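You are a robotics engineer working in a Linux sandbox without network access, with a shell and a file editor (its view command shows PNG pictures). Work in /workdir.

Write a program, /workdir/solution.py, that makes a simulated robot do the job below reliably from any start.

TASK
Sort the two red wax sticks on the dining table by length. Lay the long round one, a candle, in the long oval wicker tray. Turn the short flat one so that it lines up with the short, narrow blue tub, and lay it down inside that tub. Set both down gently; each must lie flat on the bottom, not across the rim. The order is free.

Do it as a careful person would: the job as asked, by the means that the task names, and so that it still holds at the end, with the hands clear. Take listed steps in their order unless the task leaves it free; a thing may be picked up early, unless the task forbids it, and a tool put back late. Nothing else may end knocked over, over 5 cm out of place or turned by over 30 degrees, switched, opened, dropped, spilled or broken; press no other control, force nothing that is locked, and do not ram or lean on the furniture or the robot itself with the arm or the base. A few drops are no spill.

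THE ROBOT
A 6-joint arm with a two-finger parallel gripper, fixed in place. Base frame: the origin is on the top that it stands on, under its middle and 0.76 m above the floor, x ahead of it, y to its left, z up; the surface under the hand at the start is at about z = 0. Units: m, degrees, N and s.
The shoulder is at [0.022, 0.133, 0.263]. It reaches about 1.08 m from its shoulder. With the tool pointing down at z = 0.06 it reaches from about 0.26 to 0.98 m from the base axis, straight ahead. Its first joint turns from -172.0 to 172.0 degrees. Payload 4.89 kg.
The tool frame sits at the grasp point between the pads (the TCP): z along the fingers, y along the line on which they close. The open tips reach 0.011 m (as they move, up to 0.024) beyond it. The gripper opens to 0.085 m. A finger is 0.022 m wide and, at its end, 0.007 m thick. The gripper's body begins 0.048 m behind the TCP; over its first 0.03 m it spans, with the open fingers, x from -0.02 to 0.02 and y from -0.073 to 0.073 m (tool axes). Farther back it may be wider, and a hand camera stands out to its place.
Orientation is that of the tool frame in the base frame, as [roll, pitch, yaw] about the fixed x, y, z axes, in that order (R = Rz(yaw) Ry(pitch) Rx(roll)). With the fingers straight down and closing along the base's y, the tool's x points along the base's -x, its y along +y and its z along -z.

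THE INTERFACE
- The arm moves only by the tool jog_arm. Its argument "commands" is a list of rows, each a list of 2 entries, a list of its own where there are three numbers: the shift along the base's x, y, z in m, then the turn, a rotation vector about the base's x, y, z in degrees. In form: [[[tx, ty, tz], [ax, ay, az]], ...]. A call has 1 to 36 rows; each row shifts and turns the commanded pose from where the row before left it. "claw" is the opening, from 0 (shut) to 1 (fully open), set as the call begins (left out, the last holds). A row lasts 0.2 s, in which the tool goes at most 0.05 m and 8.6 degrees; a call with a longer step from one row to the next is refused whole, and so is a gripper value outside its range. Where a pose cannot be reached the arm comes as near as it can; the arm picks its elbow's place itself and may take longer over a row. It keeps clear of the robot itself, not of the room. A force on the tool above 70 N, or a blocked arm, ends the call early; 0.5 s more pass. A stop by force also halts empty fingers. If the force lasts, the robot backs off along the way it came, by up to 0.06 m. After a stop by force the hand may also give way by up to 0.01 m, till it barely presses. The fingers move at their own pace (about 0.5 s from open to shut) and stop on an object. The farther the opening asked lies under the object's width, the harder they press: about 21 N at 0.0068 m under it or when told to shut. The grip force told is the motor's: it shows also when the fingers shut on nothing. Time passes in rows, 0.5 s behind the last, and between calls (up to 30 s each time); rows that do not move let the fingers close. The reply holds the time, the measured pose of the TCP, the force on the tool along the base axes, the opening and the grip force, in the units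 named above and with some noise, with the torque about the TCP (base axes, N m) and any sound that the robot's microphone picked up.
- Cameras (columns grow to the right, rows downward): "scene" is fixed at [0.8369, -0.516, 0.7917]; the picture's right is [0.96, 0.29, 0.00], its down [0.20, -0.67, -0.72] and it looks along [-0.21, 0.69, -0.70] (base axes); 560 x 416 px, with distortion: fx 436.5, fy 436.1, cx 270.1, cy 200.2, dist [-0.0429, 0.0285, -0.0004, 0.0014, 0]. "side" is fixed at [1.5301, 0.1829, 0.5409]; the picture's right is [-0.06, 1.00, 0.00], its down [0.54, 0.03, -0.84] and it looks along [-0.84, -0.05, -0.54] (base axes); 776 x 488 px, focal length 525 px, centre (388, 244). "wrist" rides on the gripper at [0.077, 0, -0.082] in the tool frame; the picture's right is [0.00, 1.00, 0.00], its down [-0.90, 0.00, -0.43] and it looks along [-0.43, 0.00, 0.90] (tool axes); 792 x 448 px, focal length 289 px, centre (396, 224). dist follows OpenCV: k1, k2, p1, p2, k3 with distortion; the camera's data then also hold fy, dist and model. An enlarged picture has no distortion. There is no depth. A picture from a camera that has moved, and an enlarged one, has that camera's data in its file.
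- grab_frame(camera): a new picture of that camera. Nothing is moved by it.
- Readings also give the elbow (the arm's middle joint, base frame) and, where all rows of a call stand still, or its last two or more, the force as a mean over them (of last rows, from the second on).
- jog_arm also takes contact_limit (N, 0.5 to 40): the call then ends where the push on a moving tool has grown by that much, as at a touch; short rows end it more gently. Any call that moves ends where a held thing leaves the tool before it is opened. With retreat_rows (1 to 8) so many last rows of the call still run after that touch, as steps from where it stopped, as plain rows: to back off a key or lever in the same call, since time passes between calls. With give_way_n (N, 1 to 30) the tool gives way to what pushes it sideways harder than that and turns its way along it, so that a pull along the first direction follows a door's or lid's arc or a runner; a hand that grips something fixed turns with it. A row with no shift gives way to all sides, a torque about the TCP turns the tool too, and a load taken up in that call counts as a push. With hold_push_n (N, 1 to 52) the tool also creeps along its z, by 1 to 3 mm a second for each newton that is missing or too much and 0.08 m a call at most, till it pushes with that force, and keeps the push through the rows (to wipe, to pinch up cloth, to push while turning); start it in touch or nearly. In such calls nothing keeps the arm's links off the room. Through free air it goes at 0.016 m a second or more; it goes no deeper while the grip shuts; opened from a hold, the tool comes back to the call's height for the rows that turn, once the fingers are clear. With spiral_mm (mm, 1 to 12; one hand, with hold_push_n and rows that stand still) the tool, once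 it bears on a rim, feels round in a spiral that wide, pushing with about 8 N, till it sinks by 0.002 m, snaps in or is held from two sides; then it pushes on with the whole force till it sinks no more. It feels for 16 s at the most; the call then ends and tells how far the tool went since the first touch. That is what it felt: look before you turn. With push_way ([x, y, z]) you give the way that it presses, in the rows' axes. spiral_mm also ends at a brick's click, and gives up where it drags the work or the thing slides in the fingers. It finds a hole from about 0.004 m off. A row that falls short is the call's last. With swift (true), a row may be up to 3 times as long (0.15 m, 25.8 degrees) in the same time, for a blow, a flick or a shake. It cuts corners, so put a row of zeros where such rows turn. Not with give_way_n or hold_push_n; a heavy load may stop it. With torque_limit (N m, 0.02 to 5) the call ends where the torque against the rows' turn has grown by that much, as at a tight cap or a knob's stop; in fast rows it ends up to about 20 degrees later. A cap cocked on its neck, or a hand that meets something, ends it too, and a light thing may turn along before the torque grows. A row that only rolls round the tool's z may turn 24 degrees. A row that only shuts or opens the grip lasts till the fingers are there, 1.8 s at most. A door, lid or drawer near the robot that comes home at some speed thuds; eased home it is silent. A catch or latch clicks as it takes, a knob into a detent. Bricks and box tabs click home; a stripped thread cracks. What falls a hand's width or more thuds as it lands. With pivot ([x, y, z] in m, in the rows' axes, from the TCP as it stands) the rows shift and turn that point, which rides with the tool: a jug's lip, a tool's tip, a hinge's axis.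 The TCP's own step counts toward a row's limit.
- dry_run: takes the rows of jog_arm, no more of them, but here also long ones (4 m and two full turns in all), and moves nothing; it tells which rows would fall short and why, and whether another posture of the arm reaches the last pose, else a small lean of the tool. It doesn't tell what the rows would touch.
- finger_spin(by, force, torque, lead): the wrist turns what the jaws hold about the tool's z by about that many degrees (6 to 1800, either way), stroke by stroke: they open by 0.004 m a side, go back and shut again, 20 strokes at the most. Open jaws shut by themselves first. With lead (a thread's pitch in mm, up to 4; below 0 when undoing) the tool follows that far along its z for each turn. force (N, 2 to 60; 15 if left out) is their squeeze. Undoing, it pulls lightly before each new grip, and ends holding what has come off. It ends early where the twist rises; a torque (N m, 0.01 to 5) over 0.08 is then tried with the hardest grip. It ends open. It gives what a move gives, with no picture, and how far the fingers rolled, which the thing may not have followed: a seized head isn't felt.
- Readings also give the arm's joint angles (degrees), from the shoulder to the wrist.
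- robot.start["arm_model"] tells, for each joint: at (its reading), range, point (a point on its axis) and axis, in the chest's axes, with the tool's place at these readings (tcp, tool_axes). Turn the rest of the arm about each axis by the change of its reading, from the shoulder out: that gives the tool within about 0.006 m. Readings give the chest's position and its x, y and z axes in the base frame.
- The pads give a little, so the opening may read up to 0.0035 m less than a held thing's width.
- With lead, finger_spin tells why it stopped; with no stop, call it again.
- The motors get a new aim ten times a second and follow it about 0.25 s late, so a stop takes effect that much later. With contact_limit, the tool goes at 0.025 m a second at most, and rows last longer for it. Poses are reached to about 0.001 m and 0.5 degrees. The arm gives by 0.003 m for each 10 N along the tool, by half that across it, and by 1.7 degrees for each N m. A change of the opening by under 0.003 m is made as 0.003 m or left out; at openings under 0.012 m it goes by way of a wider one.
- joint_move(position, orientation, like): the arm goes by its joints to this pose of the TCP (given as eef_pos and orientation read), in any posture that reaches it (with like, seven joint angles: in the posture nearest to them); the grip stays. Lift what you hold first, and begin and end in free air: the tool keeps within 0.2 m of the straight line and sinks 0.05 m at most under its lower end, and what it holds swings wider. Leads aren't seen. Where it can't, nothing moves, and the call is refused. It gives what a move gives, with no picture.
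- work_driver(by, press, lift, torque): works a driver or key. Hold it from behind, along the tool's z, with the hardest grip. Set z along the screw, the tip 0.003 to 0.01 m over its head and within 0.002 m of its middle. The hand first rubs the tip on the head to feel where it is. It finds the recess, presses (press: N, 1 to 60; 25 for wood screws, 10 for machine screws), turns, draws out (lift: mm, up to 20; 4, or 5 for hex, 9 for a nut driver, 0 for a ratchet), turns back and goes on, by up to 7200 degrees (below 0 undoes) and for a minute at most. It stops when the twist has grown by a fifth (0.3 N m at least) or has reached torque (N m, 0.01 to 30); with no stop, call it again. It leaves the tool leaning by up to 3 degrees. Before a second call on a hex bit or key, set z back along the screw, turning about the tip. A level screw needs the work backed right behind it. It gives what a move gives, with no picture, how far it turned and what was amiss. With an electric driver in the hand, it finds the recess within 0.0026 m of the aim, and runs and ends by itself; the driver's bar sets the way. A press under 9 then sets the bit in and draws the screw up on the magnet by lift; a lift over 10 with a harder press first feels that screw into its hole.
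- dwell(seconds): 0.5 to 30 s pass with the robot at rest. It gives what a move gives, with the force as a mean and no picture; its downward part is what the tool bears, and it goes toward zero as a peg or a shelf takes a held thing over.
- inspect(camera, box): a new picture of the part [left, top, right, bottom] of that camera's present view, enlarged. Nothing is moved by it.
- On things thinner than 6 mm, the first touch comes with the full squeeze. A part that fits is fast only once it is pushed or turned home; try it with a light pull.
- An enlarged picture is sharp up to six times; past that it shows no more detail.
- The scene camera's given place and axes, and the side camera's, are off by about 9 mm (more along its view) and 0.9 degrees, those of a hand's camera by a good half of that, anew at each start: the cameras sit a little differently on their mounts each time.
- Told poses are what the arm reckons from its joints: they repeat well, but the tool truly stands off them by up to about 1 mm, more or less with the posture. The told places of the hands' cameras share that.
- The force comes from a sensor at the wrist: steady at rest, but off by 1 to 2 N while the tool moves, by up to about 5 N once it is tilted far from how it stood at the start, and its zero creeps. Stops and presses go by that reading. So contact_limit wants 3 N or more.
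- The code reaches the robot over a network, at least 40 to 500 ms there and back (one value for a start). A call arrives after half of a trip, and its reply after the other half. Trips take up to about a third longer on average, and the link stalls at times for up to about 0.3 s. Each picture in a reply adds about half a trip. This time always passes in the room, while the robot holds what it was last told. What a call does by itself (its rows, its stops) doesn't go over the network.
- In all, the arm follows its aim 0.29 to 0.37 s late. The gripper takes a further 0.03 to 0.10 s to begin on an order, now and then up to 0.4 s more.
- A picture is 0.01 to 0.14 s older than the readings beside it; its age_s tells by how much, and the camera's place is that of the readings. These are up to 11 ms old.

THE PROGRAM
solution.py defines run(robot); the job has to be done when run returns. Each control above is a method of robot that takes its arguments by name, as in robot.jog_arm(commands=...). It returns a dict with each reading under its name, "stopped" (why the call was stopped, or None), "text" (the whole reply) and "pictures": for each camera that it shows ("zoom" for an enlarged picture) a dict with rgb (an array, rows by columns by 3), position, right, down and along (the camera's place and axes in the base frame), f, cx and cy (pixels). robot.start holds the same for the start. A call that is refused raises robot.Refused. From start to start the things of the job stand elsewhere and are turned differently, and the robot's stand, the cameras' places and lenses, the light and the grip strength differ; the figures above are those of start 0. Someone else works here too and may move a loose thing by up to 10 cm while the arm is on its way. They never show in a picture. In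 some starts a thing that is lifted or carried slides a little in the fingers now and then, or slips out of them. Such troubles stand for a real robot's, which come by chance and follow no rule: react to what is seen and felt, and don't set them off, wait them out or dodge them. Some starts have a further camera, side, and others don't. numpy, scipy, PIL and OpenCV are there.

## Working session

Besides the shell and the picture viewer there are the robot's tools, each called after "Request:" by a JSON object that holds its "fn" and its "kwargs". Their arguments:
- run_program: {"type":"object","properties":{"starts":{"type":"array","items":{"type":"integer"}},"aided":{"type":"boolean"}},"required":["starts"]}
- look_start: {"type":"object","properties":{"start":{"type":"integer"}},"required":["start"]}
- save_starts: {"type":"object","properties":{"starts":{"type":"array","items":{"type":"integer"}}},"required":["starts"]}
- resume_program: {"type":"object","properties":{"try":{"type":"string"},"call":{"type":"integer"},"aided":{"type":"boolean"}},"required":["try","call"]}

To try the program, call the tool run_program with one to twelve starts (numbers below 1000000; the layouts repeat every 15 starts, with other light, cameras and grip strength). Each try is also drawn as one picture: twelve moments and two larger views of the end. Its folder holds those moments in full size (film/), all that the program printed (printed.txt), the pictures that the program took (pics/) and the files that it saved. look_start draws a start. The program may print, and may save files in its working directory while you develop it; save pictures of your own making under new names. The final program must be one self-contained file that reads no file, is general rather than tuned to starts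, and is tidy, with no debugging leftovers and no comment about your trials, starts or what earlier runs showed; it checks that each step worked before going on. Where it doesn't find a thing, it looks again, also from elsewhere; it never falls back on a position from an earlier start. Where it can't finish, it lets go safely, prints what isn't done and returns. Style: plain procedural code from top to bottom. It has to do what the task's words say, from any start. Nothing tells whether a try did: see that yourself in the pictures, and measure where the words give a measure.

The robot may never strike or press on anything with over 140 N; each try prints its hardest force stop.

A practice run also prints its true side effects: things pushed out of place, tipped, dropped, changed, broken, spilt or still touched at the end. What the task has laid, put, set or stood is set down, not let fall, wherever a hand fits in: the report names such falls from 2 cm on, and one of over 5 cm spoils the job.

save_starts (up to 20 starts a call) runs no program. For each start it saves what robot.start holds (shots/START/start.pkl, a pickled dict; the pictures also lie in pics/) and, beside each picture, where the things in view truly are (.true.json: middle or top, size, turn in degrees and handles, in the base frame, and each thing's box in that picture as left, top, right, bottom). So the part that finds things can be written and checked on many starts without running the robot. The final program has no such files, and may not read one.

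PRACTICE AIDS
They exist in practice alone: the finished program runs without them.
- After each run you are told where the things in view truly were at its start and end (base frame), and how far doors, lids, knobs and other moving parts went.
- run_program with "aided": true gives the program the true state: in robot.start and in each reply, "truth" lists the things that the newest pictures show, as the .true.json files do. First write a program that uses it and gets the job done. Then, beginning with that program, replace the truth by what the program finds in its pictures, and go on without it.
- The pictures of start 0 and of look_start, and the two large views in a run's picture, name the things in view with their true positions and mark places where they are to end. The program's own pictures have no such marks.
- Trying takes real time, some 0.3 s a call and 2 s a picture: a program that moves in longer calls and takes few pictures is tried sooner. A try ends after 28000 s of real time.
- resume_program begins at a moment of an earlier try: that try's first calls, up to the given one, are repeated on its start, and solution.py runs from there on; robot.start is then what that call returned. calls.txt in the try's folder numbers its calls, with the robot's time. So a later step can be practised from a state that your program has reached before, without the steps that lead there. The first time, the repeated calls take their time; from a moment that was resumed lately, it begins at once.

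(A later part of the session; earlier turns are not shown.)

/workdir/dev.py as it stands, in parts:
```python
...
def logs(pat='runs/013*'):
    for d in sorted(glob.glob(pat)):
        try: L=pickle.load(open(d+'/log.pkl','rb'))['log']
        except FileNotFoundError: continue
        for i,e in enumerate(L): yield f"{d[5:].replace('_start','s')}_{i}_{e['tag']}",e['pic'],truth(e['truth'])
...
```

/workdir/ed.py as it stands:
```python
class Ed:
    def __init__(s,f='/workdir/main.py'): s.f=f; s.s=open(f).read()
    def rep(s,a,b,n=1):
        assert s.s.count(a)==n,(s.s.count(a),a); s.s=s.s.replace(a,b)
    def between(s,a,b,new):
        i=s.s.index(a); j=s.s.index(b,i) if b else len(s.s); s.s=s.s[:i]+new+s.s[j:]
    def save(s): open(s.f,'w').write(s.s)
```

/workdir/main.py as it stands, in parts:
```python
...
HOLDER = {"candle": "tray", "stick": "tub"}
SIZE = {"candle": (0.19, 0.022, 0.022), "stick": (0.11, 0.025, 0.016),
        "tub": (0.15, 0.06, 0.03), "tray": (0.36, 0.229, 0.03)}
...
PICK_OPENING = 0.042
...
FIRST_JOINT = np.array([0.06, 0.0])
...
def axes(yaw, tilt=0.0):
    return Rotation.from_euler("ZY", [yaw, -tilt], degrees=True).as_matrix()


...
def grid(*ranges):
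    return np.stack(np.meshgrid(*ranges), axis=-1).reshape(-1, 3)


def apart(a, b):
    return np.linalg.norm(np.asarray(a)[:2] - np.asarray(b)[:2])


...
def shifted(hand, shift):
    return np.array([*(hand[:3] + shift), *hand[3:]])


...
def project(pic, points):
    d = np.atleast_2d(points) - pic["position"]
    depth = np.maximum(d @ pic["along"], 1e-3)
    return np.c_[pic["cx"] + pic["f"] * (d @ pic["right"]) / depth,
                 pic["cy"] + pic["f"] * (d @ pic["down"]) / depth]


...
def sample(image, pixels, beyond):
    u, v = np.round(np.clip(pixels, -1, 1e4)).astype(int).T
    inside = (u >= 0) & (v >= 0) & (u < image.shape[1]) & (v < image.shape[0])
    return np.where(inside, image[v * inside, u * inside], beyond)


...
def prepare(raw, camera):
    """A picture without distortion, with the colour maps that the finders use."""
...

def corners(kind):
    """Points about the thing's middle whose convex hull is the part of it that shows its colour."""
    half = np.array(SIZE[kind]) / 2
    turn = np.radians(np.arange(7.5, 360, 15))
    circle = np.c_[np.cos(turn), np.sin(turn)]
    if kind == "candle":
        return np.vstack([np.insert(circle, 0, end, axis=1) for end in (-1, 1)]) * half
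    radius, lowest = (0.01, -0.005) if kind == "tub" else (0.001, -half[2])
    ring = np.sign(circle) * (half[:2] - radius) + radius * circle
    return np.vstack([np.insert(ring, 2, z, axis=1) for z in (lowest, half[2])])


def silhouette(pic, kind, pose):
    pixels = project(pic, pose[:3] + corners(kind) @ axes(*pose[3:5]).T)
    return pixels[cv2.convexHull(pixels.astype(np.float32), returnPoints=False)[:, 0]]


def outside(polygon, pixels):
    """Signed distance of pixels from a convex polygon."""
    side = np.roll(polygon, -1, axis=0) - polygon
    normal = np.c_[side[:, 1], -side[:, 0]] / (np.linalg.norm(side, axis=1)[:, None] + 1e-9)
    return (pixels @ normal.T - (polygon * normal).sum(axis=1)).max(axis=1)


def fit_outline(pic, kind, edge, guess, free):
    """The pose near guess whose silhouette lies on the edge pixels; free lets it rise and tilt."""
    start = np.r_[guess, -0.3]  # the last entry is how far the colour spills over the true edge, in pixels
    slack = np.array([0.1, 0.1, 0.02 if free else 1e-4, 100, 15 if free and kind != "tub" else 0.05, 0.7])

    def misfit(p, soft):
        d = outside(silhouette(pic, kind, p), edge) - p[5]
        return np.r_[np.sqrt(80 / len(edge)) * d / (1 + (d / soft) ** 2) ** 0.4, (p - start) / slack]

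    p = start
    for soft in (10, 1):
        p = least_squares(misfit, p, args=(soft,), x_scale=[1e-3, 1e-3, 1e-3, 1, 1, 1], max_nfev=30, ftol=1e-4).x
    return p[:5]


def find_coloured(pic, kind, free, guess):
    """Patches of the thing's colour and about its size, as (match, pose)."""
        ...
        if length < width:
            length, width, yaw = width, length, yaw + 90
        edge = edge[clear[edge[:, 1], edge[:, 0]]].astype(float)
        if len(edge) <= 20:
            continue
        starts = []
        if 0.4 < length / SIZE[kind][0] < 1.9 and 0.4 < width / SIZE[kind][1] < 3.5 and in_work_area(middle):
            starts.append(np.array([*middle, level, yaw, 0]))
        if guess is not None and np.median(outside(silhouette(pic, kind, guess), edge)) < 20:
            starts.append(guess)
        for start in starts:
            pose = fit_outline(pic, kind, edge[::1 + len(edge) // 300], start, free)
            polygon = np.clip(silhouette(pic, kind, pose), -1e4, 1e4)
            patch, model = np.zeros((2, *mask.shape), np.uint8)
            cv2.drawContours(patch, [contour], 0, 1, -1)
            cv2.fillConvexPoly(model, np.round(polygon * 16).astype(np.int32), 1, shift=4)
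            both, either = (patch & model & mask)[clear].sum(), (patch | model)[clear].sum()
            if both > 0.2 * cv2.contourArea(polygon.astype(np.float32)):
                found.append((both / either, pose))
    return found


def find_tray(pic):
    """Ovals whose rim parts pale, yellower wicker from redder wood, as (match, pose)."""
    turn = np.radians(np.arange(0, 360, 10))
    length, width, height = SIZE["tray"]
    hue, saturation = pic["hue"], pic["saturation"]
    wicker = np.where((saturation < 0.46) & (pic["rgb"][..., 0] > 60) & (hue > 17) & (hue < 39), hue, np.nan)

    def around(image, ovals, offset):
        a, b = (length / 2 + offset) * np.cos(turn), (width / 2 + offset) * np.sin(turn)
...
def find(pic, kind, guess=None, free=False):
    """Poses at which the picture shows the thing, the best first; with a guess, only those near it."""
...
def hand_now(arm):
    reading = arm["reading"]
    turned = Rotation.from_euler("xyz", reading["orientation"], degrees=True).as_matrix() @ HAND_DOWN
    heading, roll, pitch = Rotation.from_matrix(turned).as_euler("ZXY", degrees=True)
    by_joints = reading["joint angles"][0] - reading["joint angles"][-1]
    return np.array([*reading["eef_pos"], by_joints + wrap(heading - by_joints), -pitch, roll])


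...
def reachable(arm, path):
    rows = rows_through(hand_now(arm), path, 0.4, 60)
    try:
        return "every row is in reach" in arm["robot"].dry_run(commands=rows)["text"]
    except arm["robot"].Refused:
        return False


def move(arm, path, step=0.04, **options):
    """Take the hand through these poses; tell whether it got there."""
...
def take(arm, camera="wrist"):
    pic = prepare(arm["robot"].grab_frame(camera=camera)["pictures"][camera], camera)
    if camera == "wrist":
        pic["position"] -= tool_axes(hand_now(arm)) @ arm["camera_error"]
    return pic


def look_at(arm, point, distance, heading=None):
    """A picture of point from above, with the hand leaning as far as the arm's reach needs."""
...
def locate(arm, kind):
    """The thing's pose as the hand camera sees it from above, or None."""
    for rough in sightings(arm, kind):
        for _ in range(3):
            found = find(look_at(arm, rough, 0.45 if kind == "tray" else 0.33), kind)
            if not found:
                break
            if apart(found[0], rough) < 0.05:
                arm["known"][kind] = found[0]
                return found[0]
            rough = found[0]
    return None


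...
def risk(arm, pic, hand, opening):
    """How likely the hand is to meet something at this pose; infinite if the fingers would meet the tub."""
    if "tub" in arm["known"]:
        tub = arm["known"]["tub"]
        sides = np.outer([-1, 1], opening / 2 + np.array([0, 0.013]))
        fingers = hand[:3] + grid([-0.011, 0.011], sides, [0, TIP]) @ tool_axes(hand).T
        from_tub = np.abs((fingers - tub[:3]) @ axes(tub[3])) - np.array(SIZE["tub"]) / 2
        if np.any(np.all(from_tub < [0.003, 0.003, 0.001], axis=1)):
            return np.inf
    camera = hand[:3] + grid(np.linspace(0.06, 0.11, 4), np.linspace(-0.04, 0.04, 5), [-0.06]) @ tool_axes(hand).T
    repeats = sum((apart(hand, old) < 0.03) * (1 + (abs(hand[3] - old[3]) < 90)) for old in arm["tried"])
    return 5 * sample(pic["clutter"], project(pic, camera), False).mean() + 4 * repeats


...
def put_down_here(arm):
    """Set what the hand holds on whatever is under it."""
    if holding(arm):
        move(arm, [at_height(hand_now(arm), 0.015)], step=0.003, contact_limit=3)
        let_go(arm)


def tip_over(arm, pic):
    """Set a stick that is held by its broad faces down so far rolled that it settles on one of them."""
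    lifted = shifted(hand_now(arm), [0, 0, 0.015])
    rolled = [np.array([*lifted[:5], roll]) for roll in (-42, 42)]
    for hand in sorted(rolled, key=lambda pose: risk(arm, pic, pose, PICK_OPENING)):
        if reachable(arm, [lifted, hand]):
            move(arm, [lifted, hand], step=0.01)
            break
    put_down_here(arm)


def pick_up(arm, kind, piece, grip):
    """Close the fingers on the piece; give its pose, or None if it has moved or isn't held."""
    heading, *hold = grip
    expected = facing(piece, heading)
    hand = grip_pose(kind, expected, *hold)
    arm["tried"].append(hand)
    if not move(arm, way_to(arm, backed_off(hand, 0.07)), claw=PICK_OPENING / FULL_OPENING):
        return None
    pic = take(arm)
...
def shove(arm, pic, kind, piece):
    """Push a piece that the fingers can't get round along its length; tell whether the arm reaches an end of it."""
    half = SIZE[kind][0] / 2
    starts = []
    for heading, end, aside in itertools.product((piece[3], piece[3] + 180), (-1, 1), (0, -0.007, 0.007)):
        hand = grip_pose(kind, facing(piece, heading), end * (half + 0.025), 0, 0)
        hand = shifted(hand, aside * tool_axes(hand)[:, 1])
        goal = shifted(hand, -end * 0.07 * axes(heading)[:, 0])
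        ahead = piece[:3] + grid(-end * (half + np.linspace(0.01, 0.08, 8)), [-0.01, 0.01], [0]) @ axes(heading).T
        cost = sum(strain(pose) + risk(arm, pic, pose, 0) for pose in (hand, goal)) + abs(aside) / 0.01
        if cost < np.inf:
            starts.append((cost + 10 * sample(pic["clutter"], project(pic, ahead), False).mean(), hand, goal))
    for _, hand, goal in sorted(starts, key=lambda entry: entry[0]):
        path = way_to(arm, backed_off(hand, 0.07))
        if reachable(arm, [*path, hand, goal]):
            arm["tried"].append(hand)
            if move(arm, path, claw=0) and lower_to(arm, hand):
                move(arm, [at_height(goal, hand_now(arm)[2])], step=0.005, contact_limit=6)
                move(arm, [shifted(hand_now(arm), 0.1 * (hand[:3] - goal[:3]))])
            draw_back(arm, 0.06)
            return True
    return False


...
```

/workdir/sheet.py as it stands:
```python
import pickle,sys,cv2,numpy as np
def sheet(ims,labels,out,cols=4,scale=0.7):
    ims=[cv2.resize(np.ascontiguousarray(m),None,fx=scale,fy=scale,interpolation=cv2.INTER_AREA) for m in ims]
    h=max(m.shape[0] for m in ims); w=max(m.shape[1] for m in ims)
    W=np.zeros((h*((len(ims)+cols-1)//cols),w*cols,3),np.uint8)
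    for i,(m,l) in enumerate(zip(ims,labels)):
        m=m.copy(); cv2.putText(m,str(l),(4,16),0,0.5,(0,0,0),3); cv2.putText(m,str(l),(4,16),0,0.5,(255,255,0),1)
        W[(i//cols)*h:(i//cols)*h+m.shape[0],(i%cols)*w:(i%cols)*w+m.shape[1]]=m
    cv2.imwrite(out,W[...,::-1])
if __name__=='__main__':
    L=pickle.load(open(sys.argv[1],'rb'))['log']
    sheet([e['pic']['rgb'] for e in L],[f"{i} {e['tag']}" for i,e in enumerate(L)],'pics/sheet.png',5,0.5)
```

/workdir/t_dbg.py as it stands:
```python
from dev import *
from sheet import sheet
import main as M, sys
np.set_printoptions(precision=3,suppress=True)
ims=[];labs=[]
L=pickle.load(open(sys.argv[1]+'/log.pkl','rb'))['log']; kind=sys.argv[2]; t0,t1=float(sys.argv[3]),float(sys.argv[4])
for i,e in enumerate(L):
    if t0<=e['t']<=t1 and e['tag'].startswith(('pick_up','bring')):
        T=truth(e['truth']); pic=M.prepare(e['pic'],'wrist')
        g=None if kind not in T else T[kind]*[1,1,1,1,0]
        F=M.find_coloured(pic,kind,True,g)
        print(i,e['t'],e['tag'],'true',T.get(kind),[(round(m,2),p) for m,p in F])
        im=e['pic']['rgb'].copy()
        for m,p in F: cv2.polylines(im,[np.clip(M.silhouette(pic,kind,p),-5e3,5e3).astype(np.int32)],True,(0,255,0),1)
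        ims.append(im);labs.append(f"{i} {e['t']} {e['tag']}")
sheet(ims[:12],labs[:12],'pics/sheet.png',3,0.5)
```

```bash
cd /workdir && cat > t_run.py <<'EOF'
import sys,json,glob,cv2,numpy as np,main as M
from sheet import sheet
np.set_printoptions(precision=3,suppress=True)
def load(f):
    j=json.load(open(f[:-4]+'.json')); j['rgb']=cv2.imread(f)[...,::-1].copy(); return j
if __name__=='__main__':
    run,kind,a,b=sys.argv[1],sys.argv[2],int(sys.argv[3]),int(sys.argv[4])
    ims=[];labs=[]
    for f in sorted(glob.glob(run+'/pics/*.png')):
        n,c=f.split('/')[-1][:-4].split('_')[:2]
        if a<=int(n)<=b:
            raw=load(f); pic=M.prepare(raw,c)
            F=M.find_coloured(pic,kind,False,None)
            print(n,c,[(round(float(m),2),p) for m,p in F if m>0.3],'->',M.find(pic,kind))
            im=pic['rgb'].astype(np.uint8); 
            cs=cv2.findContours(pic['red'].astype(np.uint8),cv2.RETR_EXTERNAL,cv2.CHAIN_APPROX_NONE)[0]; cv2.drawContours(im,cs,-1,(0,255,255),1)
            for m,p in F: cv2.polylines(im,[np.clip(M.silhouette(pic,kind,p),-5e3,5e3).astype(np.int32)],True,(0,255,0),1)
            ims.append(im);labs.append(n+c)
    sheet(ims[:12],labs[:12],'pics/sheet.png',3,float(sys.argv[5]) if len(sys.argv)>5 else 0.55)
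EOF
cat runs/028_start105/pics/109_wrist.json | head -c 600; echo; python3 t_run.py runs/028_start105 stick 105 137
```

```text
{"position": [0.5017, 0.1981, 0.3329], "right": [-0.1413, 0.9899, 0.0016], "down": [0.8933, 0.1268, 0.4312], "along": [0.4267, 0.0624, -0.9023], "f": 288.9, "cx": 396.0, "cy": 224.0, "age_s": 0.033}
105 wrist [] -> []
106 wrist [] -> []
109 wrist [(0.61, array([  0.533,   0.276,   0.008, 164.221,  -0.001]))] -> [array([  0.533,   0.276,   0.008, 164.221,  -0.001])]
110 scene [(0.46, array([ 1.013,  0.071,  0.008, 24.679,  0.   ])), (0.56, array([  0.549,   0.307,   0.008, 161.61 ,   0.002]))] -> []
111 side [(0.6, array([  0.5  ,   0.286,   0.008, 161.512,   0.004]))] -> [array([  0.5  ,   0.286,   0.008, 161.512,   0.004])]
114 wrist [(0.73, array([ 0.983,  0.01 ,  0.008, 24.689,  0.001])), (0.64, array([  0.534,   0.273,   0.008, 163.915,  -0.001])), (0.49, array([  0.354,   0.624,   0.008, 135.879,   0.   ]))] -> [array([ 0.983,  0.01 ,  0.008, 24.689,  0.001]), array([  0.534,   0.273,   0.008, 163.915,  -0.001])]
118 wrist [(0.57, array([ 0.974,  0.032,  0.008, 24.459,  0.001]))] -> []
121 wrist [(0.6, array([ 0.978,  0.031,  0.008, 24.807,  0.001]))] -> []
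122 scene [(0.47, array([ 1.013,  0.071,  0.008, 24.565,  0.   ])), (0.54, array([  0.549,   0.307,   0.008, 161.941,   0.002]))] -> []
123 side [(0.59, array([  0.501,   0.285,   0.008, 161.213,   0.004]))] -> []
126 wrist [(0.7, array([ 0.952,  0.026,  0.008, 24.067,  0.002]))] -> []
127 scene [(0.46, array([ 1.013,  0.071,  0.008, 24.676,  0.   ])), (0.56, array([  0.549,   0.307,   0.008, 161.592,   0.002]))] -> []
128 side [(0.57, array([  0.501,   0.285,   0.008, 161.27 ,   0.004]))] -> []
131 wrist [(0.49, array([ 1.   ,  0.019,  0.008, 24.893,  0.001])), (0.45, array([  0.562,   0.26 ,   0.008, 164.539,   0.   ]))] -> []
133 scene [(0.47, array([ 1.013,  0.071,  0.008, 24.572,  0.   ])), (0.55, array([  0.549,   0.307,   0.008, 161.866,   0.002]))] -> []
134 side [(0.61, array([  0.502,   0.284,   0.008, 159.878,   0.005]))] -> [array([  0.502,   0.284,   0.008, 159.878,   0.005])]
137 wrist [(0.75, array([ 0.984,  0.011,  0.008, 25.09 ,  0.   ])), (0.63, array([  0.534,   0.273,   0.008, 163.987,  -0.001])), (0.49, array([  0.356,   0.627,   0.008, 143.3  ,  -0.   ]))] -> [array([ 0.984,  0.011,  0.008, 25.09 ,  0.   ]), array([  0.534,   0.273,   0.008, 163.987,  -0.001])]
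```

View /workdir/pics/sheet.png

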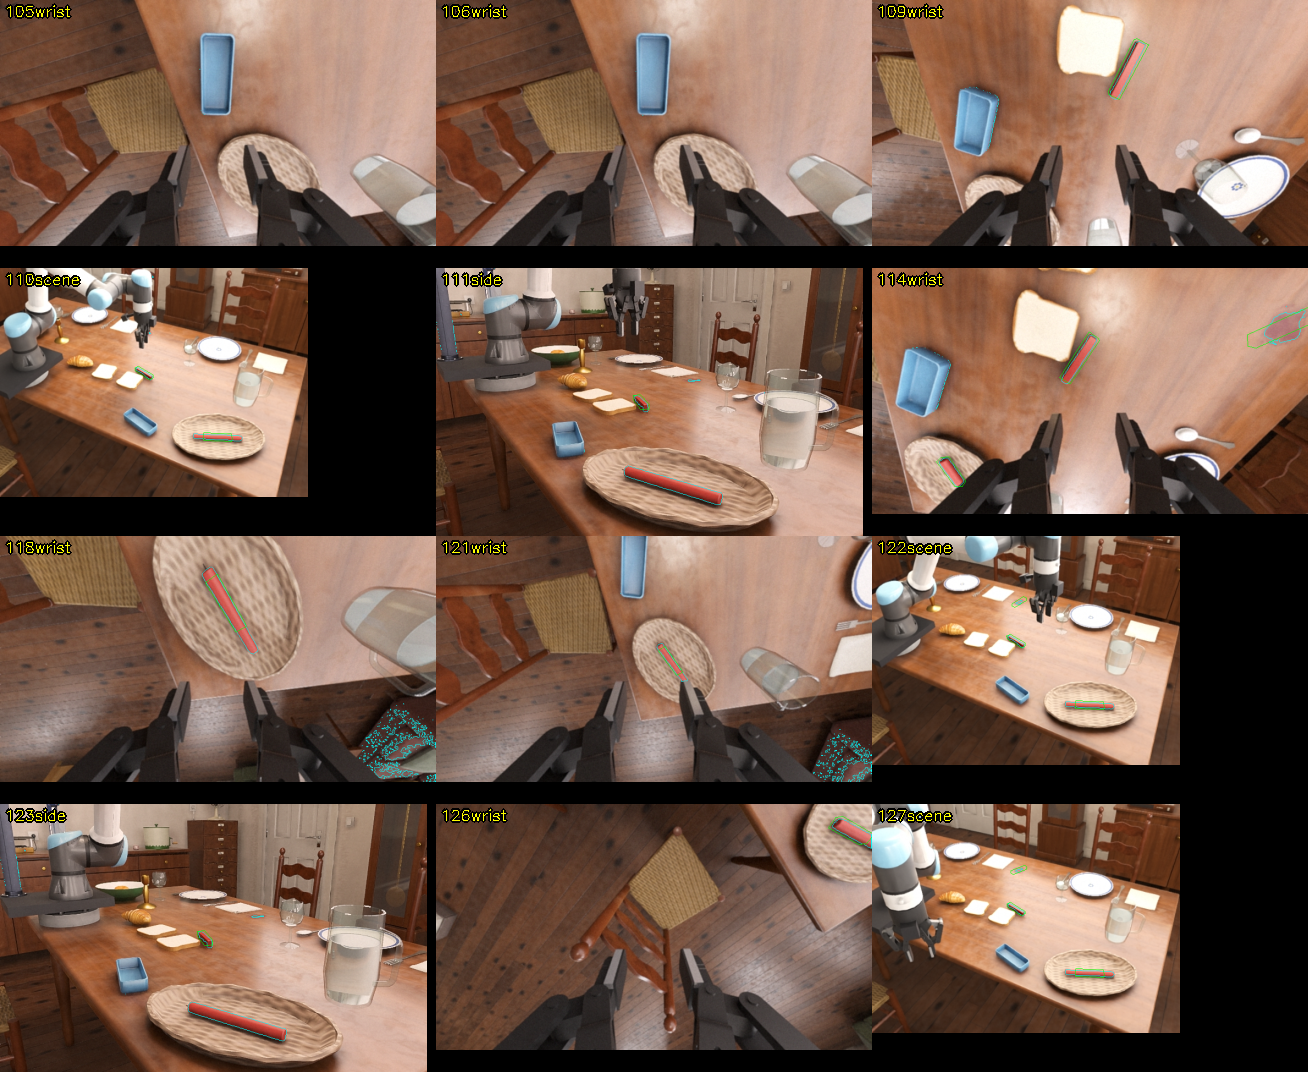

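```bash
cd /workdir && cat > /tmp/z.py <<'EOF'
import sys; sys.path.insert(0,'/workdir')
from t_run import *
ims=[];labs=[]
for n,c in ((85,'wrist'),(97,'wrist'),(109,'wrist'),(114,'wrist'),(131,'wrist'),(110,'scene'),(111,'side'),(137,'wrist')):
    raw=load(f'runs/028_start105/pics/{n:03d}_{c}.png'); pic=M.prepare(raw,c)
    p=[0.459,0.369,0.008] if n<100 else [0.536,0.277,0.013]
    u,v=M.project(pic,np.array(p))[0].astype(int); im=np.pad(pic['rgb'].astype(np.uint8),((200,200),(200,200),(0,0)))
    w=75 if c=='wrist' else 37
    ims.append(cv2.resize(im[200+v-w:200+v+w,200+u-w:200+u+w],(320,320),interpolation=cv2.INTER_CUBIC));labs.append(n)
sheet(ims,labs,'pics/sheet.png',4,1)
EOF
python3 /tmp/z.py
```

```text
(no output)
```

View /workdir/pics/sheet.png

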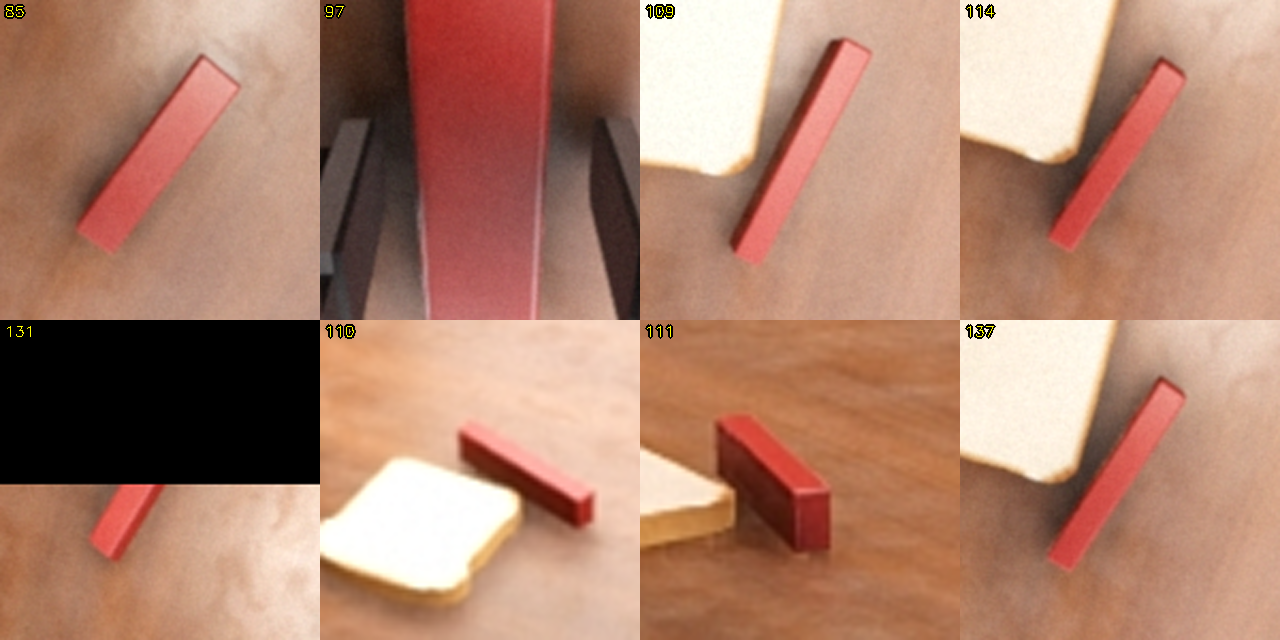

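```bash
cd /workdir && cp main.py main_v2.py && cat > /tmp/e.py <<'EOF'
import sys; sys.path.insert(0,'/workdir')
from ed import Ed
e=Ed()
e.between('def corners(kind):','def outside(','''def shapes(kind):
    """For each way that the thing can lie, points whose convex hull is the part of it that shows its colour."""
    half = np.array(SIZE[kind]) / 2
    turn = np.radians(np.arange(7.5, 360, 15))
    circle = np.c_[np.cos(turn), np.sin(turn)]
    if kind == "candle":
        return [np.vstack([np.insert(circle, 0, end, axis=1) for end in (-1, 1)]) * half]
    radius, lowest = (0.01, -0.005) if kind == "tub" else (0.001, -half[2])
    ring = np.sign(circle) * (half[:2] - radius) + radius * circle
    flat = np.vstack([np.insert(ring, 2, z, axis=1) for z in (lowest, half[2])])
    edgewise = flat[:, [0, 2, 1]] + [0, 0, half[1] - half[2]]
    return [flat] if kind == "tub" else [flat, edgewise]


def silhouette(pic, shape, pose):
    pixels = project(pic, pose[:3] + shape @ axes(*pose[3:5]).T)
    return pixels[cv2.convexHull(pixels.astype(np.float32), returnPoints=False)[:, 0]]


''')
e.rep('def fit_outline(pic, kind, edge, guess, free):','def fit_outline(pic, kind, shape, edge, guess, free):')
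e.rep('d = outside(silhouette(pic, kind, p), edge) - p[5]','d = outside(silhouette(pic, shape, p), edge) - p[5]')
e.rep('np.median(outside(silhouette(pic, kind, guess), edge))','np.median(outside(silhouette(pic, shapes(kind)[0], guess), edge))')
e.between('        for start in starts:\n            pose = fit_outline','def find_tray','''        for start in starts:
            fits = []
            for rank, shape in enumerate(shapes(kind)):
                pose = fit_outline(pic, kind, shape, edge[::1 + len(edge) // 300], start, free)
                polygon = np.clip(silhouette(pic, shape, pose), -1e4, 1e4)
                patch, model = np.zeros((2, *mask.shape), np.uint8)
                cv2.drawContours(patch, [contour], 0, 1, -1)
                cv2.fillConvexPoly(model, np.round(polygon * 16).astype(np.int32), 1, shift=4)
                both, either = (patch & model & mask)[clear].sum(), (patch | model)[clear].sum()
                if both > 0.2 * cv2.contourArea(polygon.astype(np.float32)):
                    fits.append((both / either - 0.1 * rank, pose))
            found += sorted(fits, key=lambda entry: entry[0])[-1:]
    return found


''')
e.rep('''            if apart(found[0], rough) < 0.05:
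                arm["known"][kind] = found[0]
                return found[0]
            rough = found[0]
''','''            for pose in found:
                if apart(pose, rough) < 0.05:
                    arm["known"][kind] = pose
                    return pose
            rough = min(found, key=lambda pose: apart(pose, rough))
''')
e.rep('''def shapes(kind):''','''def cluttered(pic, points):
    return sample(pic["clutter"], project(pic, points), False).mean()


def shapes(kind):''')
e.rep('5 * sample(pic["clutter"], project(pic, camera), False).mean()','5 * cluttered(pic, camera)')
e.rep('10 * sample(pic["clutter"], project(pic, ahead), False).mean()','10 * cluttered(pic, ahead)')
e.between('def tip_over(arm, pic):','def pick_up','''def tip_over(arm, pic):
    """Set a stick that is held by its broad faces down on its freer side, so far rolled that it settles flat."""
    lifted = shifted(hand_now(arm), [0, 0, 0.015])
    turned = axes(lifted[3])
    options = []
    for side in (-1, 1):
        hand = np.array([*(lifted[:3] + side * 0.02 * turned[:, 1]), *lifted[3:5], -side * 42])
        strip = grid(np.linspace(-0.06, 0.06, 7), side * np.linspace(0.015, 0.06, 4), [-lifted[2]])
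        options.append((10 * cluttered(pic, lifted[:3] + strip @ turned.T) + risk(arm, pic, hand, PICK_OPENING), hand))
    for _, hand in sorted(options, key=lambda entry: entry[0]):
        if reachable(arm, [lifted, hand]):
            move(arm, [lifted, lifted, hand], step=0.01)
            break
    put_down_here(arm)


''')
e.save()
EOF
python3 /tmp/e.py && sed -i 's/M.silhouette(pic,kind,p)/M.silhouette(pic,M.shapes(kind)[0],p)/' t_run.py t_dbg.py && python3 t_run.py runs/028_start105 stick 105 137 | sed 's/array//g' | cut -c1-200; cat t_reg.py
```

```text
105 wrist [] -> []
106 wrist [] -> []
109 wrist [(0.68, ([  0.534,   0.274,   0.008, 164.24 ,  -0.001]))] -> [([  0.534,   0.274,   0.008, 164.24 ,  -0.001])]
110 scene [(0.46, ([ 1.013,  0.071,  0.008, 24.679,  0.   ])), (0.56, ([  0.549,   0.307,   0.008, 161.61 ,   0.002]))] -> []
111 side [(0.6, ([  0.5  ,   0.286,   0.008, 161.512,   0.004]))] -> [([  0.5  ,   0.286,   0.008, 161.512,   0.004])]
114 wrist [(0.73, ([ 0.983,  0.01 ,  0.008, 24.689,  0.001])), (0.83, ([  0.536,   0.273,   0.008, 163.853,   0.   ])), (0.49, ([  0.354,   0.624,   0.008, 135.879,   0.   ]))] -> [([  0.536,   0.273,
118 wrist [(0.57, ([ 0.974,  0.032,  0.008, 24.459,  0.001]))] -> []
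121 wrist [(0.61, ([ 0.975,  0.031,  0.008, 24.773,  0.001]))] -> []
122 scene [(0.47, ([ 1.013,  0.071,  0.008, 24.565,  0.   ])), (0.54, ([  0.549,   0.307,   0.008, 161.941,   0.002]))] -> []
123 side [(0.59, ([  0.501,   0.285,   0.008, 161.213,   0.004]))] -> []
126 wrist [(0.73, ([ 0.955,  0.025,  0.008, 23.582,  0.002]))] -> []
127 scene [(0.46, ([ 1.013,  0.071,  0.008, 24.676,  0.   ])), (0.56, ([  0.549,   0.307,   0.008, 161.592,   0.002]))] -> []
128 side [(0.57, ([  0.501,   0.285,   0.008, 161.27 ,   0.004]))] -> []
131 wrist [(0.49, ([ 1.   ,  0.019,  0.008, 24.893,  0.001])), (0.46, ([  0.562,   0.261,   0.008, 164.157,   0.   ]))] -> []
133 scene [(0.47, ([ 1.013,  0.071,  0.008, 24.572,  0.   ])), (0.55, ([  0.549,   0.307,   0.008, 161.866,   0.002]))] -> []
134 side [(0.61, ([  0.502,   0.284,   0.008, 159.878,   0.005]))] -> [([  0.502,   0.284,   0.008, 159.878,   0.005])]
137 wrist [(0.75, ([ 0.984,  0.011,  0.008, 25.09 ,  0.   ])), (0.81, ([  0.535,   0.272,   0.008, 164.048,   0.   ])), (0.49, ([  0.356,   0.627,   0.008, 143.3  ,  -0.   ]))] -> [([  0.535,   0.272,
from dev import *
import main as M, main_v1 as V, sys
from multiprocessing import Pool
def one(a):
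    name,raw,T=a; cam=name.split('.')[-1]
    pic=M.prepare(raw,cam); o=[]
    A=M.find(pic,'tub'); B=V.find(pic,'tub')
    if bool(A)!=bool(B) or (A and M.apart(A[0],B[0])>0.0007): o.append(f"{name} tub new {[p.round(3) for p in A[:1]]} old {[p.round(3) for p in B[:1]]} true {T.get('tub')}")
    for k in ('candle','stick'):
        if 'locate_'+k in name and cam=='wrist' and k in T:
            f=M.find(pic,k,T[k],free=True)
            if f: o.append(f"Z {k} {(f[0][2]-T[k][2])*1000:.1f} {f[0][4]:.1f}")
    return o
with Pool(6) as P: R=[x for o in P.map(one,list(logs('runs/01[678]*'))) for x in o]
for x in R:
    if x[0]!='Z': print(x)
for k in ('candle','stick'):
    v=np.array([[float(t) for t in x.split()[2:]] for x in R if x.startswith('Z '+k)]); print(k,len(v),v.mean(0),v.std(0),np.abs(v).max(0))
```

```bash
cd /workdir && cat > /tmp/z.py <<'EOF'
import sys; sys.path.insert(0,'/workdir')
from t_run import *
ims=[];labs=[];ms=[]
for n,c in ((109,'wrist'),(114,'wrist'),(110,'scene'),(111,'side')):
    raw=load(f'runs/028_start105/pics/{n:03d}_{c}.png'); pic=M.prepare(raw,c)
    p=[0.536,0.277,0.013]
    u,v=M.project(pic,np.array(p))[0].astype(int)
    w=75 if c=='wrist' else 37
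    for im,L in ((pic['rgb'].astype(np.uint8),ims),(np.repeat(pic['red'][...,None],3,2).astype(np.uint8)*255,ms)):
        im=np.pad(im,((200,200),(200,200),(0,0)))
        L.append(cv2.resize(im[200+v-w:200+v+w,200+u-w:200+u+w],(260,260),interpolation=cv2.INTER_NEAREST))
    labs.append(n)
    if n==109: print(pic['rgb'][v,u-14:u+12].astype(int).tolist())
    if n==111: print(pic['rgb'][v+4,u-18:u+12:2].astype(int).tolist())
sheet(ims+ms,labs*2,'pics/sheet.png',4,1)
EOF
python3 /tmp/z.py
```

```text
[[97, 53, 37], [101, 51, 34], [107, 50, 35], [116, 47, 31], [135, 49, 36], [168, 71, 60], [213, 110, 101], [235, 136, 126], [241, 144, 134], [239, 146, 135], [238, 145, 135], [237, 143, 135], [238, 146, 136], [238, 145, 136], [236, 144, 134], [237, 144, 133], [238, 144, 135], [238, 144, 135], [237, 142, 132], [232, 139, 128], [222, 135, 123], [216, 141, 126], [213, 153, 135], [211, 164, 143], [205, 164, 139], [206, 164, 140]]
[[193, 127, 72], [181, 119, 75], [76, 31, 12], [79, 33, 20], [70, 24, 11], [84, 32, 21], [90, 34, 23], [87, 29, 18], [117, 30, 20], [142, 37, 32], [146, 38, 31], [150, 39, 32], [146, 53, 35], [182, 120, 83], [170, 111, 76]]
```

View /workdir/pics/sheet.png

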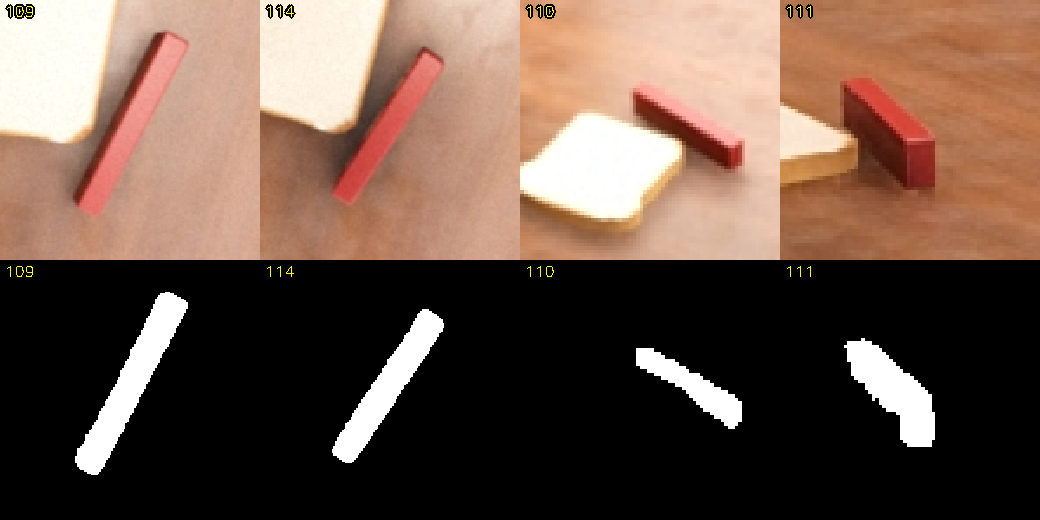

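```bash
cd /workdir && cat > /tmp/e.py <<'EOF'
import sys; sys.path.insert(0,'/workdir')
from ed import Ed
e=Ed()
e.rep('''            fits = []
            for rank, shape in enumerate(shapes(kind)):
''','''            best = []
            for shape in shapes(kind):
''')
e.rep('''                if both > 0.2 * cv2.contourArea(polygon.astype(np.float32)):
                    fits.append((both / either - 0.1 * rank, pose))
            found += sorted(fits, key=lambda entry: entry[0])[-1:]
''','''                enough = both > 0.2 * cv2.contourArea(polygon.astype(np.float32))
                if enough and (not best or both / either > best[0][0] + 0.08):  # in doubt, it lies flat
                    best = [(both / either, pose)]
            found += best
''')
e.rep('def find(pic, kind, guess=None, free=False):','def find(pic, kind, guess=None, free=False, least=0.6):')
e.rep('''    return [p for m, off, p in sorted(found, key=lambda entry: entry[1] / 2 - entry[0]) if m > 0.6 and off < 0.15]''',
'''    return [p for m, off, p in sorted(found, key=lambda entry: entry[1] / 2 - entry[0]) if m > least and off < 0.15]''')
e.between('    for camera in arm["fixed_cameras"]:\n        yield from find(take(arm, camera), kind)[:2]','def locate','''    for camera in arm["fixed_cameras"]:
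        yield from find(take(arm, camera), kind)[:2]
    for radius, turn in itertools.product((0.75, 0.45), (0, -35, 35)):
        for camera in arm["fixed_cameras"]:
            yield from find(take(arm, camera), kind, least=0.45)[:1]
        spot = np.array([*FIRST_JOINT, 0]) + radius * axes(turn)[:, 0]
        yield from find(look_at(arm, spot, 0.5), kind, least=0.5)[:3]


''')
e.save()
EOF
python3 /tmp/e.py && python3 t_run.py runs/028_start105 stick 105 137 | sed 's/array//g' | cut -c1-150 | sed -n '3,6p'
cat > t_reg2.py <<'EOF'
from dev import *
import main as M, main_v2 as V, sys
from multiprocessing import Pool
def one(a):
    name,raw,T=a; cam=name.split('.')[-1]
    if 'stick' not in T: return []
    pic=M.prepare(raw,cam); o=[]
    for k in ('stick','candle'):
        if k not in T: continue
        for g,fr in ((None,False),)+(((T[k]*[1,1,1,1,0],True),(T[k]*[1,1,1,1,0],False)) if cam=='wrist' and k=='stick' and 'stick' in name else ()):
            A=M.find(pic,k,g,fr); B=V.find(pic,k,g,fr)
            if len(A)!=len(B) or (A and M.apart(A[0],B[0])>0.0003): o.append(f"{name} {k} {g is not None} {fr} new {[p.round(3).tolist() for p in A[:2]]} old {[p.round(3).tolist() for p in B[:2]]} true {T.get(k).round(3)}")
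    return o or ['']
with Pool(8) as P: R=[x for o in P.map(one,list(logs(sys.argv[1]))) for x in o]
print(len(R),sum(map(bool,R)))
for x in [x for x in R if x][:25]: print(x[:260])
EOF
ls runs | sed 's/_.*//' | uniq -c | tr '\n' ' '; nproc; time OMP_NUM_THREADS=1 python3 t_reg2.py 'runs/02[067]*'
```

```text
109 wrist [(0.78, ([  0.534,   0.274,   0.008, 164.24 ,  -0.001]))] -> [([  0.534,   0.274,   0.008, 164.24 ,  -0.001])]
110 scene [(0.46, ([ 1.013,  0.071,  0.008, 24.679,  0.   ])), (0.56, ([  0.549,   0.307,   0.008, 161.61 ,   0.002]))] -> []
111 side [(0.6, ([  0.5  ,   0.286,   0.008, 161.512,   0.004]))] -> [([  0.5  ,   0.286,   0.008, 161.512,   0.004])]
114 wrist [(0.73, ([ 0.983,  0.01 ,  0.008, 24.689,  0.001])), (0.93, ([  0.536,   0.273,   0.008, 163.853,   0.   ])), (0.49, ([  0.354,   0.624,   0
      1 002       1 003       1 004       1 005       1 006       3 007       1 008       1 009       4 010       2 011       3 012       4 013       1 014       1 015       2 016       6 017       7 018       2 019       6 020       6 021       3 022       2 023       1 024       1 025       1 026       6 027      12 028 2
589 57
020s3010_1_locate_tub.wrist stick False False new [[0.653, 0.209, 0.008, 118.41, -0.0], [0.547, -0.091, 0.008, 141.763, 0.0]] old [[0.653, 0.209, 0.008, 118.41, -0.0]] true [ 6.50e-01  2.19e-01  8.00e-03 -6.20e+01  0.00e+00]
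020s3010_2_calibrate.wrist stick False False new [[0.373, 0.603, 0.008, 102.913, -0.0]] old [] true [ 6.50e-01  2.19e-01  8.00e-03 -6.20e+01  0.00e+00]
020s3010_4_locate_tray.scene stick False False new [[0.656, 0.215, 0.008, 118.675, 0.0], [0.359, 0.585, 0.008, 98.161, 0.0]] old [[0.653, 0.214, 0.008, 118.736, -0.0], [0.359, 0.585, 0.008, 98.161, 0.0]] true [ 6.50e-01  2.19e-01  8.00e-03 -6.20e+01  0.00e+00]
020s3010_26_locate_tub.wrist stick False False new [[0.65, 0.208, 0.008, 118.19, 0.0], [0.893, 0.003, 0.008, 98.34, -0.0]] old [[0.653, 0.209, 0.008, 118.141, -0.0], [0.893, 0.003, 0.008, 98.34, -0.0]] true [ 6.50e-01  2.19e-01  8.00e-03 -6.20e+01  0.00e+00]
020s3010_27_is_done_stick.wrist stick False False new [[0.652, 0.205, 0.008, 118.193, 0.0]] old [[0.652, 0.209, 0.008, 118.193, -0.001]] true [ 6.50e-01  2.19e-01  8.00e-03 -6.20e+01  0.00e+00]
020s3010_27_is_done_stick.wrist stick True False new [[0.652, 0.205, 0.008, 118.193, 0.0], [0.652, 0.205, 0.008, -61.807, -0.0]] old [[0.652, 0.209, 0.008, -61.807, 0.001], [0.652, 0.209, 0.008, 118.193, -0.001]] true [ 6.50e-01  2.19e-01  8.00e-03 -6.20e+01  
020s6003_4_locate_tray.scene stick False False new [[0.698, 0.292, 0.008, 54.23, 0.0]] old [[0.696, 0.293, 0.008, 54.051, 0.0]] true [7.02e-01 3.09e-01 8.00e-03 5.50e+01 0.00e+00]
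020s6003_7_locate_candle.scene stick False False new [[0.699, 0.292, 0.008, 54.224, 0.0]] old [[0.696, 0.293, 0.008, 54.039, 0.0]] true [7.02e-01 3.09e-01 8.00e-03 5.50e+01 0.00e+00]
020s6003_18_pick_up_candle.wrist stick False False new [[0.262, -0.075, 0.008, 175.018, 0.007]] old [] true [7.02e-01 3.09e-01 8.00e-03 5.50e+01 0.00e+00]
020s6003_18_pick_up_candle.wrist candle False False new [] old [[0.222, -0.072, 0.011, 173.936, 0.008]] true [ 2.29e-01 -7.20e-02  1.10e-02  1.74e+02  9.10e+01]
020s6003_22_locate_tub.wrist stick False False new [[0.704, 0.293, 0.008, 55.621, -0.001], [1.016, 0.022, 0.008, 8.9, -0.0]] old [[0.704, 0.293, 0.008, 55.621, -0.001]] true [7.02e-01 3.09e-01 8.00e-03 5.50e+01 0.00e+00]
020s6003_23_is_done_stick.wrist stick False False new [[0.704, 0.293, 0.008, 55.613, -0.001], [0.991, 0.019, 0.008, 9.901, 0.0]] old [[0.704, 0.293, 0.008, 55.613, -0.001]] true [7.02e-01 3.09e-01 8.00e-03 5.50e+01 0.00e+00]
020s6003_24_locate_stick.scene stick False False new [[0.699, 0.292, 0.008, 54.206, 0.0]] old [[0.696, 0.293, 0.008, 54.105, 0.0]] true [7.02e-01 3.09e-01 8.00e-03 5.50e+01 0.00e+00]
020s6003_29_locate_tub.wrist stick False False new [[0.71, -0.096, 0.008, 100.525, -0.001], [0.989, 0.019, 0.008, 10.147, -0.0]] old [[0.71, -0.096, 0.008, 100.525, -0.001]] true [ 7.05e-01 -9.30e-02  2.70e-02 -8.20e+01  1.60e+01]
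020s6003_30_is_done_stick.wrist stick False False new [[0.71, -0.096, 0.008, 100.539, -0.001], [1.016, 0.023, 0.008, 9.485, -0.0]] old [[0.71, -0.096, 0.008, 100.539, -0.001]] true [ 7.05e-01 -9.30e-02  2.70e-02 -8.20e+01  1.60e+01]
020s6003_38_locate_tub.wrist stick False False new [[0.702, -0.067, 0.008, 97.819, 0.001], [0.987, 0.019, 0.008, 11.123, 0.0]] old [[0.702, -0.067, 0.008, 97.819, 0.001]] true [ 7.01e-01 -6.60e-02  1.20e-02 -8.20e+01  0.00e+00]
020s6003_43_locate_tub.wrist stick False False new [[0.703, -0.067, 0.008, 97.752, 0.001], [0.991, 0.019, 0.008, 10.282, -0.0]] old [[0.703, -0.067, 0.008, 97.752, 0.001]] true [ 7.01e-01 -6.60e-02  1.20e-02 -8.20e+01  0.00e+00]
020s6003_44_is_done_stick.wrist stick False False new [[0.703, -0.067, 0.008, 97.736, 0.001], [1.017, 0.023, 0.008, 8.845, -0.0]] old [[0.703, -0.067, 0.008, 97.736, 0.001]] true [ 7.01e-01 -6.60e-02  1.20e-02 -8.20e+01  0.00e+00]
020s7004_15_locate_tub.wrist stick False False new [[0.974, -0.09, 0.008, 3.962, 0.0]] old [[0.971, -0.091, 0.008, 3.196, 0.0]] true [ 5.76e-01  3.51e-01  8.00e-03 -2.20e+01  0.00e+00]
020s7004_16_is_done_stick.wrist stick False False new [[0.974, -0.09, 0.008, 4.21, 0.0]] old [[0.971, -0.091, 0.008, 3.437, 0.0]] true [ 5.76e-01  3.51e-01  8.00e-03 -2.20e+01  0.00e+00]
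020s7004_28_is_done_stick.wrist stick False False new [[0.665, -0.048, 0.008, 12.075, 0.0], [0.974, -0.091, 0.008, 4.002, 0.0]] old [[0.665, -0.048, 0.008, 12.075, 0.0]] true [ 6.61e-01 -4.50e-02  8.00e-03  1.20e+01  0.00e+00]
020s7004_36_locate_tub.wrist stick False False new [[0.726, -0.081, 0.008, 11.276, 0.0], [0.975, -0.091, 0.008, 183.64, -0.0]] old [[0.726, -0.081, 0.008, 11.276, 0.0]] true [ 0.721 -0.079  0.012 11.     0.   ]
020s7004_37_is_done_stick.wrist stick False False new [[0.726, -0.081, 0.008, 11.272, 0.001], [0.975, -0.091, 0.008, 3.993, 0.0]] old [[0.726, -0.081, 0.008, 11.272, 0.001]] true [ 0.721 -0.079  0.012 11.     0.   ]
020s7004_41_locate_tub.wrist stick False False new [[0.725, -0.081, 0.008, 11.205, 0.001], [0.974, -0.091, 0.008, 183.817, -0.0]] old [[0.725, -0.081, 0.008, 11.205, 0.001]] true [ 0.721 -0.079  0.012 11.     0.   ]
020s7004_42_is_done_stick.wrist stick False False new [[0.725, -0.081, 0.008, 11.195, 0.0], [0.973, -0.091, 0.008, 183.799, -0.0]] old [[0.725, -0.081, 0.008, 11.195, 0.0]] true [ 0.721 -0.079  0.012 11.     0.   ]
real	1m24.303s
user	2m41.120s
sys	0m1.452s
```

```bash
cd /workdir && python3 - <<'EOF'
from ed import Ed
e=Ed()
e.rep('apart(p, q) < 0.05 and n > m for','apart(p, q) < 0.05 and n > m + 0.05 for')
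e.save()
EOF
cat > t_reg2.py <<'EOF'
from dev import *
import main as M, main_v2 as V, sys
from multiprocessing import Pool
def one(a):
    name,raw,T=a; cam=name.split('.')[-1]
    if 'stick' not in T or cam!='wrist' or not any(s in name for s in ('pick_up_stick','bring_in_stick','locate_stick','_.wrist')): return []
    pic=M.prepare(raw,cam); o=[]; k='stick'
    for g,fr in ((T[k]*[1,1,1,1,0],True),(T[k]*[1,1,1,1,0],False)):
        A=M.find(pic,k,g,fr); B=V.find(pic,k,g,fr)
        if bool(A)!=bool(B) or (A and M.apart(A[0],B[0])>0.0003): o.append(f"{name} {fr} new {[p.round(3).tolist() for p in A[:1]]} old {[p.round(3).tolist() for p in B[:1]]} true {T.get(k).round(3).tolist()}")
    return o or ['']
with Pool(2) as P: R=[x for o in P.map(one,list(logs(sys.argv[1]))) for x in o]
print(len(R),sum(map(bool,R)))
for x in [x for x in R if x][:25]: print(x[:220])
EOF
time OMP_NUM_THREADS=1 python3 t_reg2.py 'runs/0[12][0678]*'
```

```text
199 11
026s12024_11_locate_stick.wrist True new [[0.633, 0.217, 0.017, 2.659, 1.941]] old [[0.632, 0.223, 0.036, 3.259, 3.4]] true [0.644, 0.222, 0.013, 1.0, 90.0]
026s12024_11_locate_stick.wrist False new [[0.633, 0.216, 0.013, 1.926, 0.0]] old [[0.634, 0.214, 0.013, 1.976, 0.0]] true [0.644, 0.222, 0.013, 1.0, 90.0]
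026s12024_12_locate_stick.wrist True new [[0.632, 0.223, 0.011, 1.516, 3.675]] old [[0.628, 0.223, 0.009, 1.33, 8.514]] true [0.644, 0.222, 0.013, 1.0, 90.0]
026s12024_12_locate_stick.wrist False new [[0.631, 0.223, 0.013, 1.657, 0.0]] old [[0.628, 0.223, 0.013, 1.675, 0.001]] true [0.644, 0.222, 0.013, 1.0, 90.0]
026s12024_13_.wrist True new [[0.632, 0.223, 0.012, 1.732, 3.885]] old [[0.627, 0.223, -0.003, 1.579, 8.959]] true [0.644, 0.222, 0.013, 1.0, 90.0]
026s12024_13_.wrist False new [[0.632, 0.223, 0.013, 1.842, 0.001]] old [[0.628, 0.223, 0.013, 1.769, 0.001]] true [0.644, 0.222, 0.013, 1.0, 90.0]
026s12024_14_pick_up_stick.wrist True new [[0.634, 0.225, 0.016, 1.948, -3.093]] old [[0.635, 0.226, -0.008, 1.05, 14.721]] true [0.644, 0.222, 0.013, 1.0, 90.0]
026s12024_14_pick_up_stick.wrist False new [[0.634, 0.226, 0.013, 1.813, -0.001]] old [[0.632, 0.226, 0.013, 1.17, 0.002]] true [0.644, 0.222, 0.013, 1.0, 90.0]
026s12024_15_pick_up_stick.wrist True new [[0.634, 0.226, 0.016, 1.942, -0.331]] old [[0.633, 0.224, 0.006, -1.986, 28.519]] true [0.644, 0.222, 0.013, 1.0, 90.0]
026s12024_15_pick_up_stick.wrist False new [[0.635, 0.226, 0.013, 1.932, 0.001]] old [[0.634, 0.223, 0.013, 2.114, 0.002]] true [0.644, 0.222, 0.013, 1.0, 90.0]
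027s50_38_pick_up_stick.wrist False new [[0.407, -0.432, 0.031, 30.603, 0.007]] old [[0.409, -0.435, 0.031, 31.173, 0.004]] true [0.414, -0.429, 0.031, -151.0, 25.0]
real	0m28.787s
user	0m43.580s
sys	0m4.168s
```

```bash
cd /workdir && cat main.py > solution.py && cat >> solution.py <<'EOF'


def run(robot):
    arm = {"robot": robot, "reading": robot.start, "camera_error": np.zeros(3), "known": {}, "tried": [],
           "fixed_cameras": [name for name in ("scene", "side") if name in robot.start["pictures"]]}
    for cam in arm["fixed_cameras"]:
        pic = take(arm, cam)
        for kind in HOLDER:
            F = sorted(find_coloured(pic, kind, False, None), key=lambda e: -e[0])
            print(cam, kind, [(round(float(m), 2), p[:2].round(2).tolist()) for m, p in F if m > 0.4])
        if cam == "scene": F0 = F
    T = [t["centre"] for t in robot.start["truth"] if t["name"] in ("candle", "bottle wax stick") and "centre" in t]
    for m, p in F0:
        if all(apart(p, t) > 0.1 for t in T):
            pic = look_at(arm, p, 0.33)
            print("above", p[:2].round(2), [(k, round(float(m), 2), q[:2].round(2).tolist()) for k in HOLDER for m, q in find_coloured(pic, k, False, None) if apart(p, q) < 0.1])
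EOF
```

```text
(no output)
```

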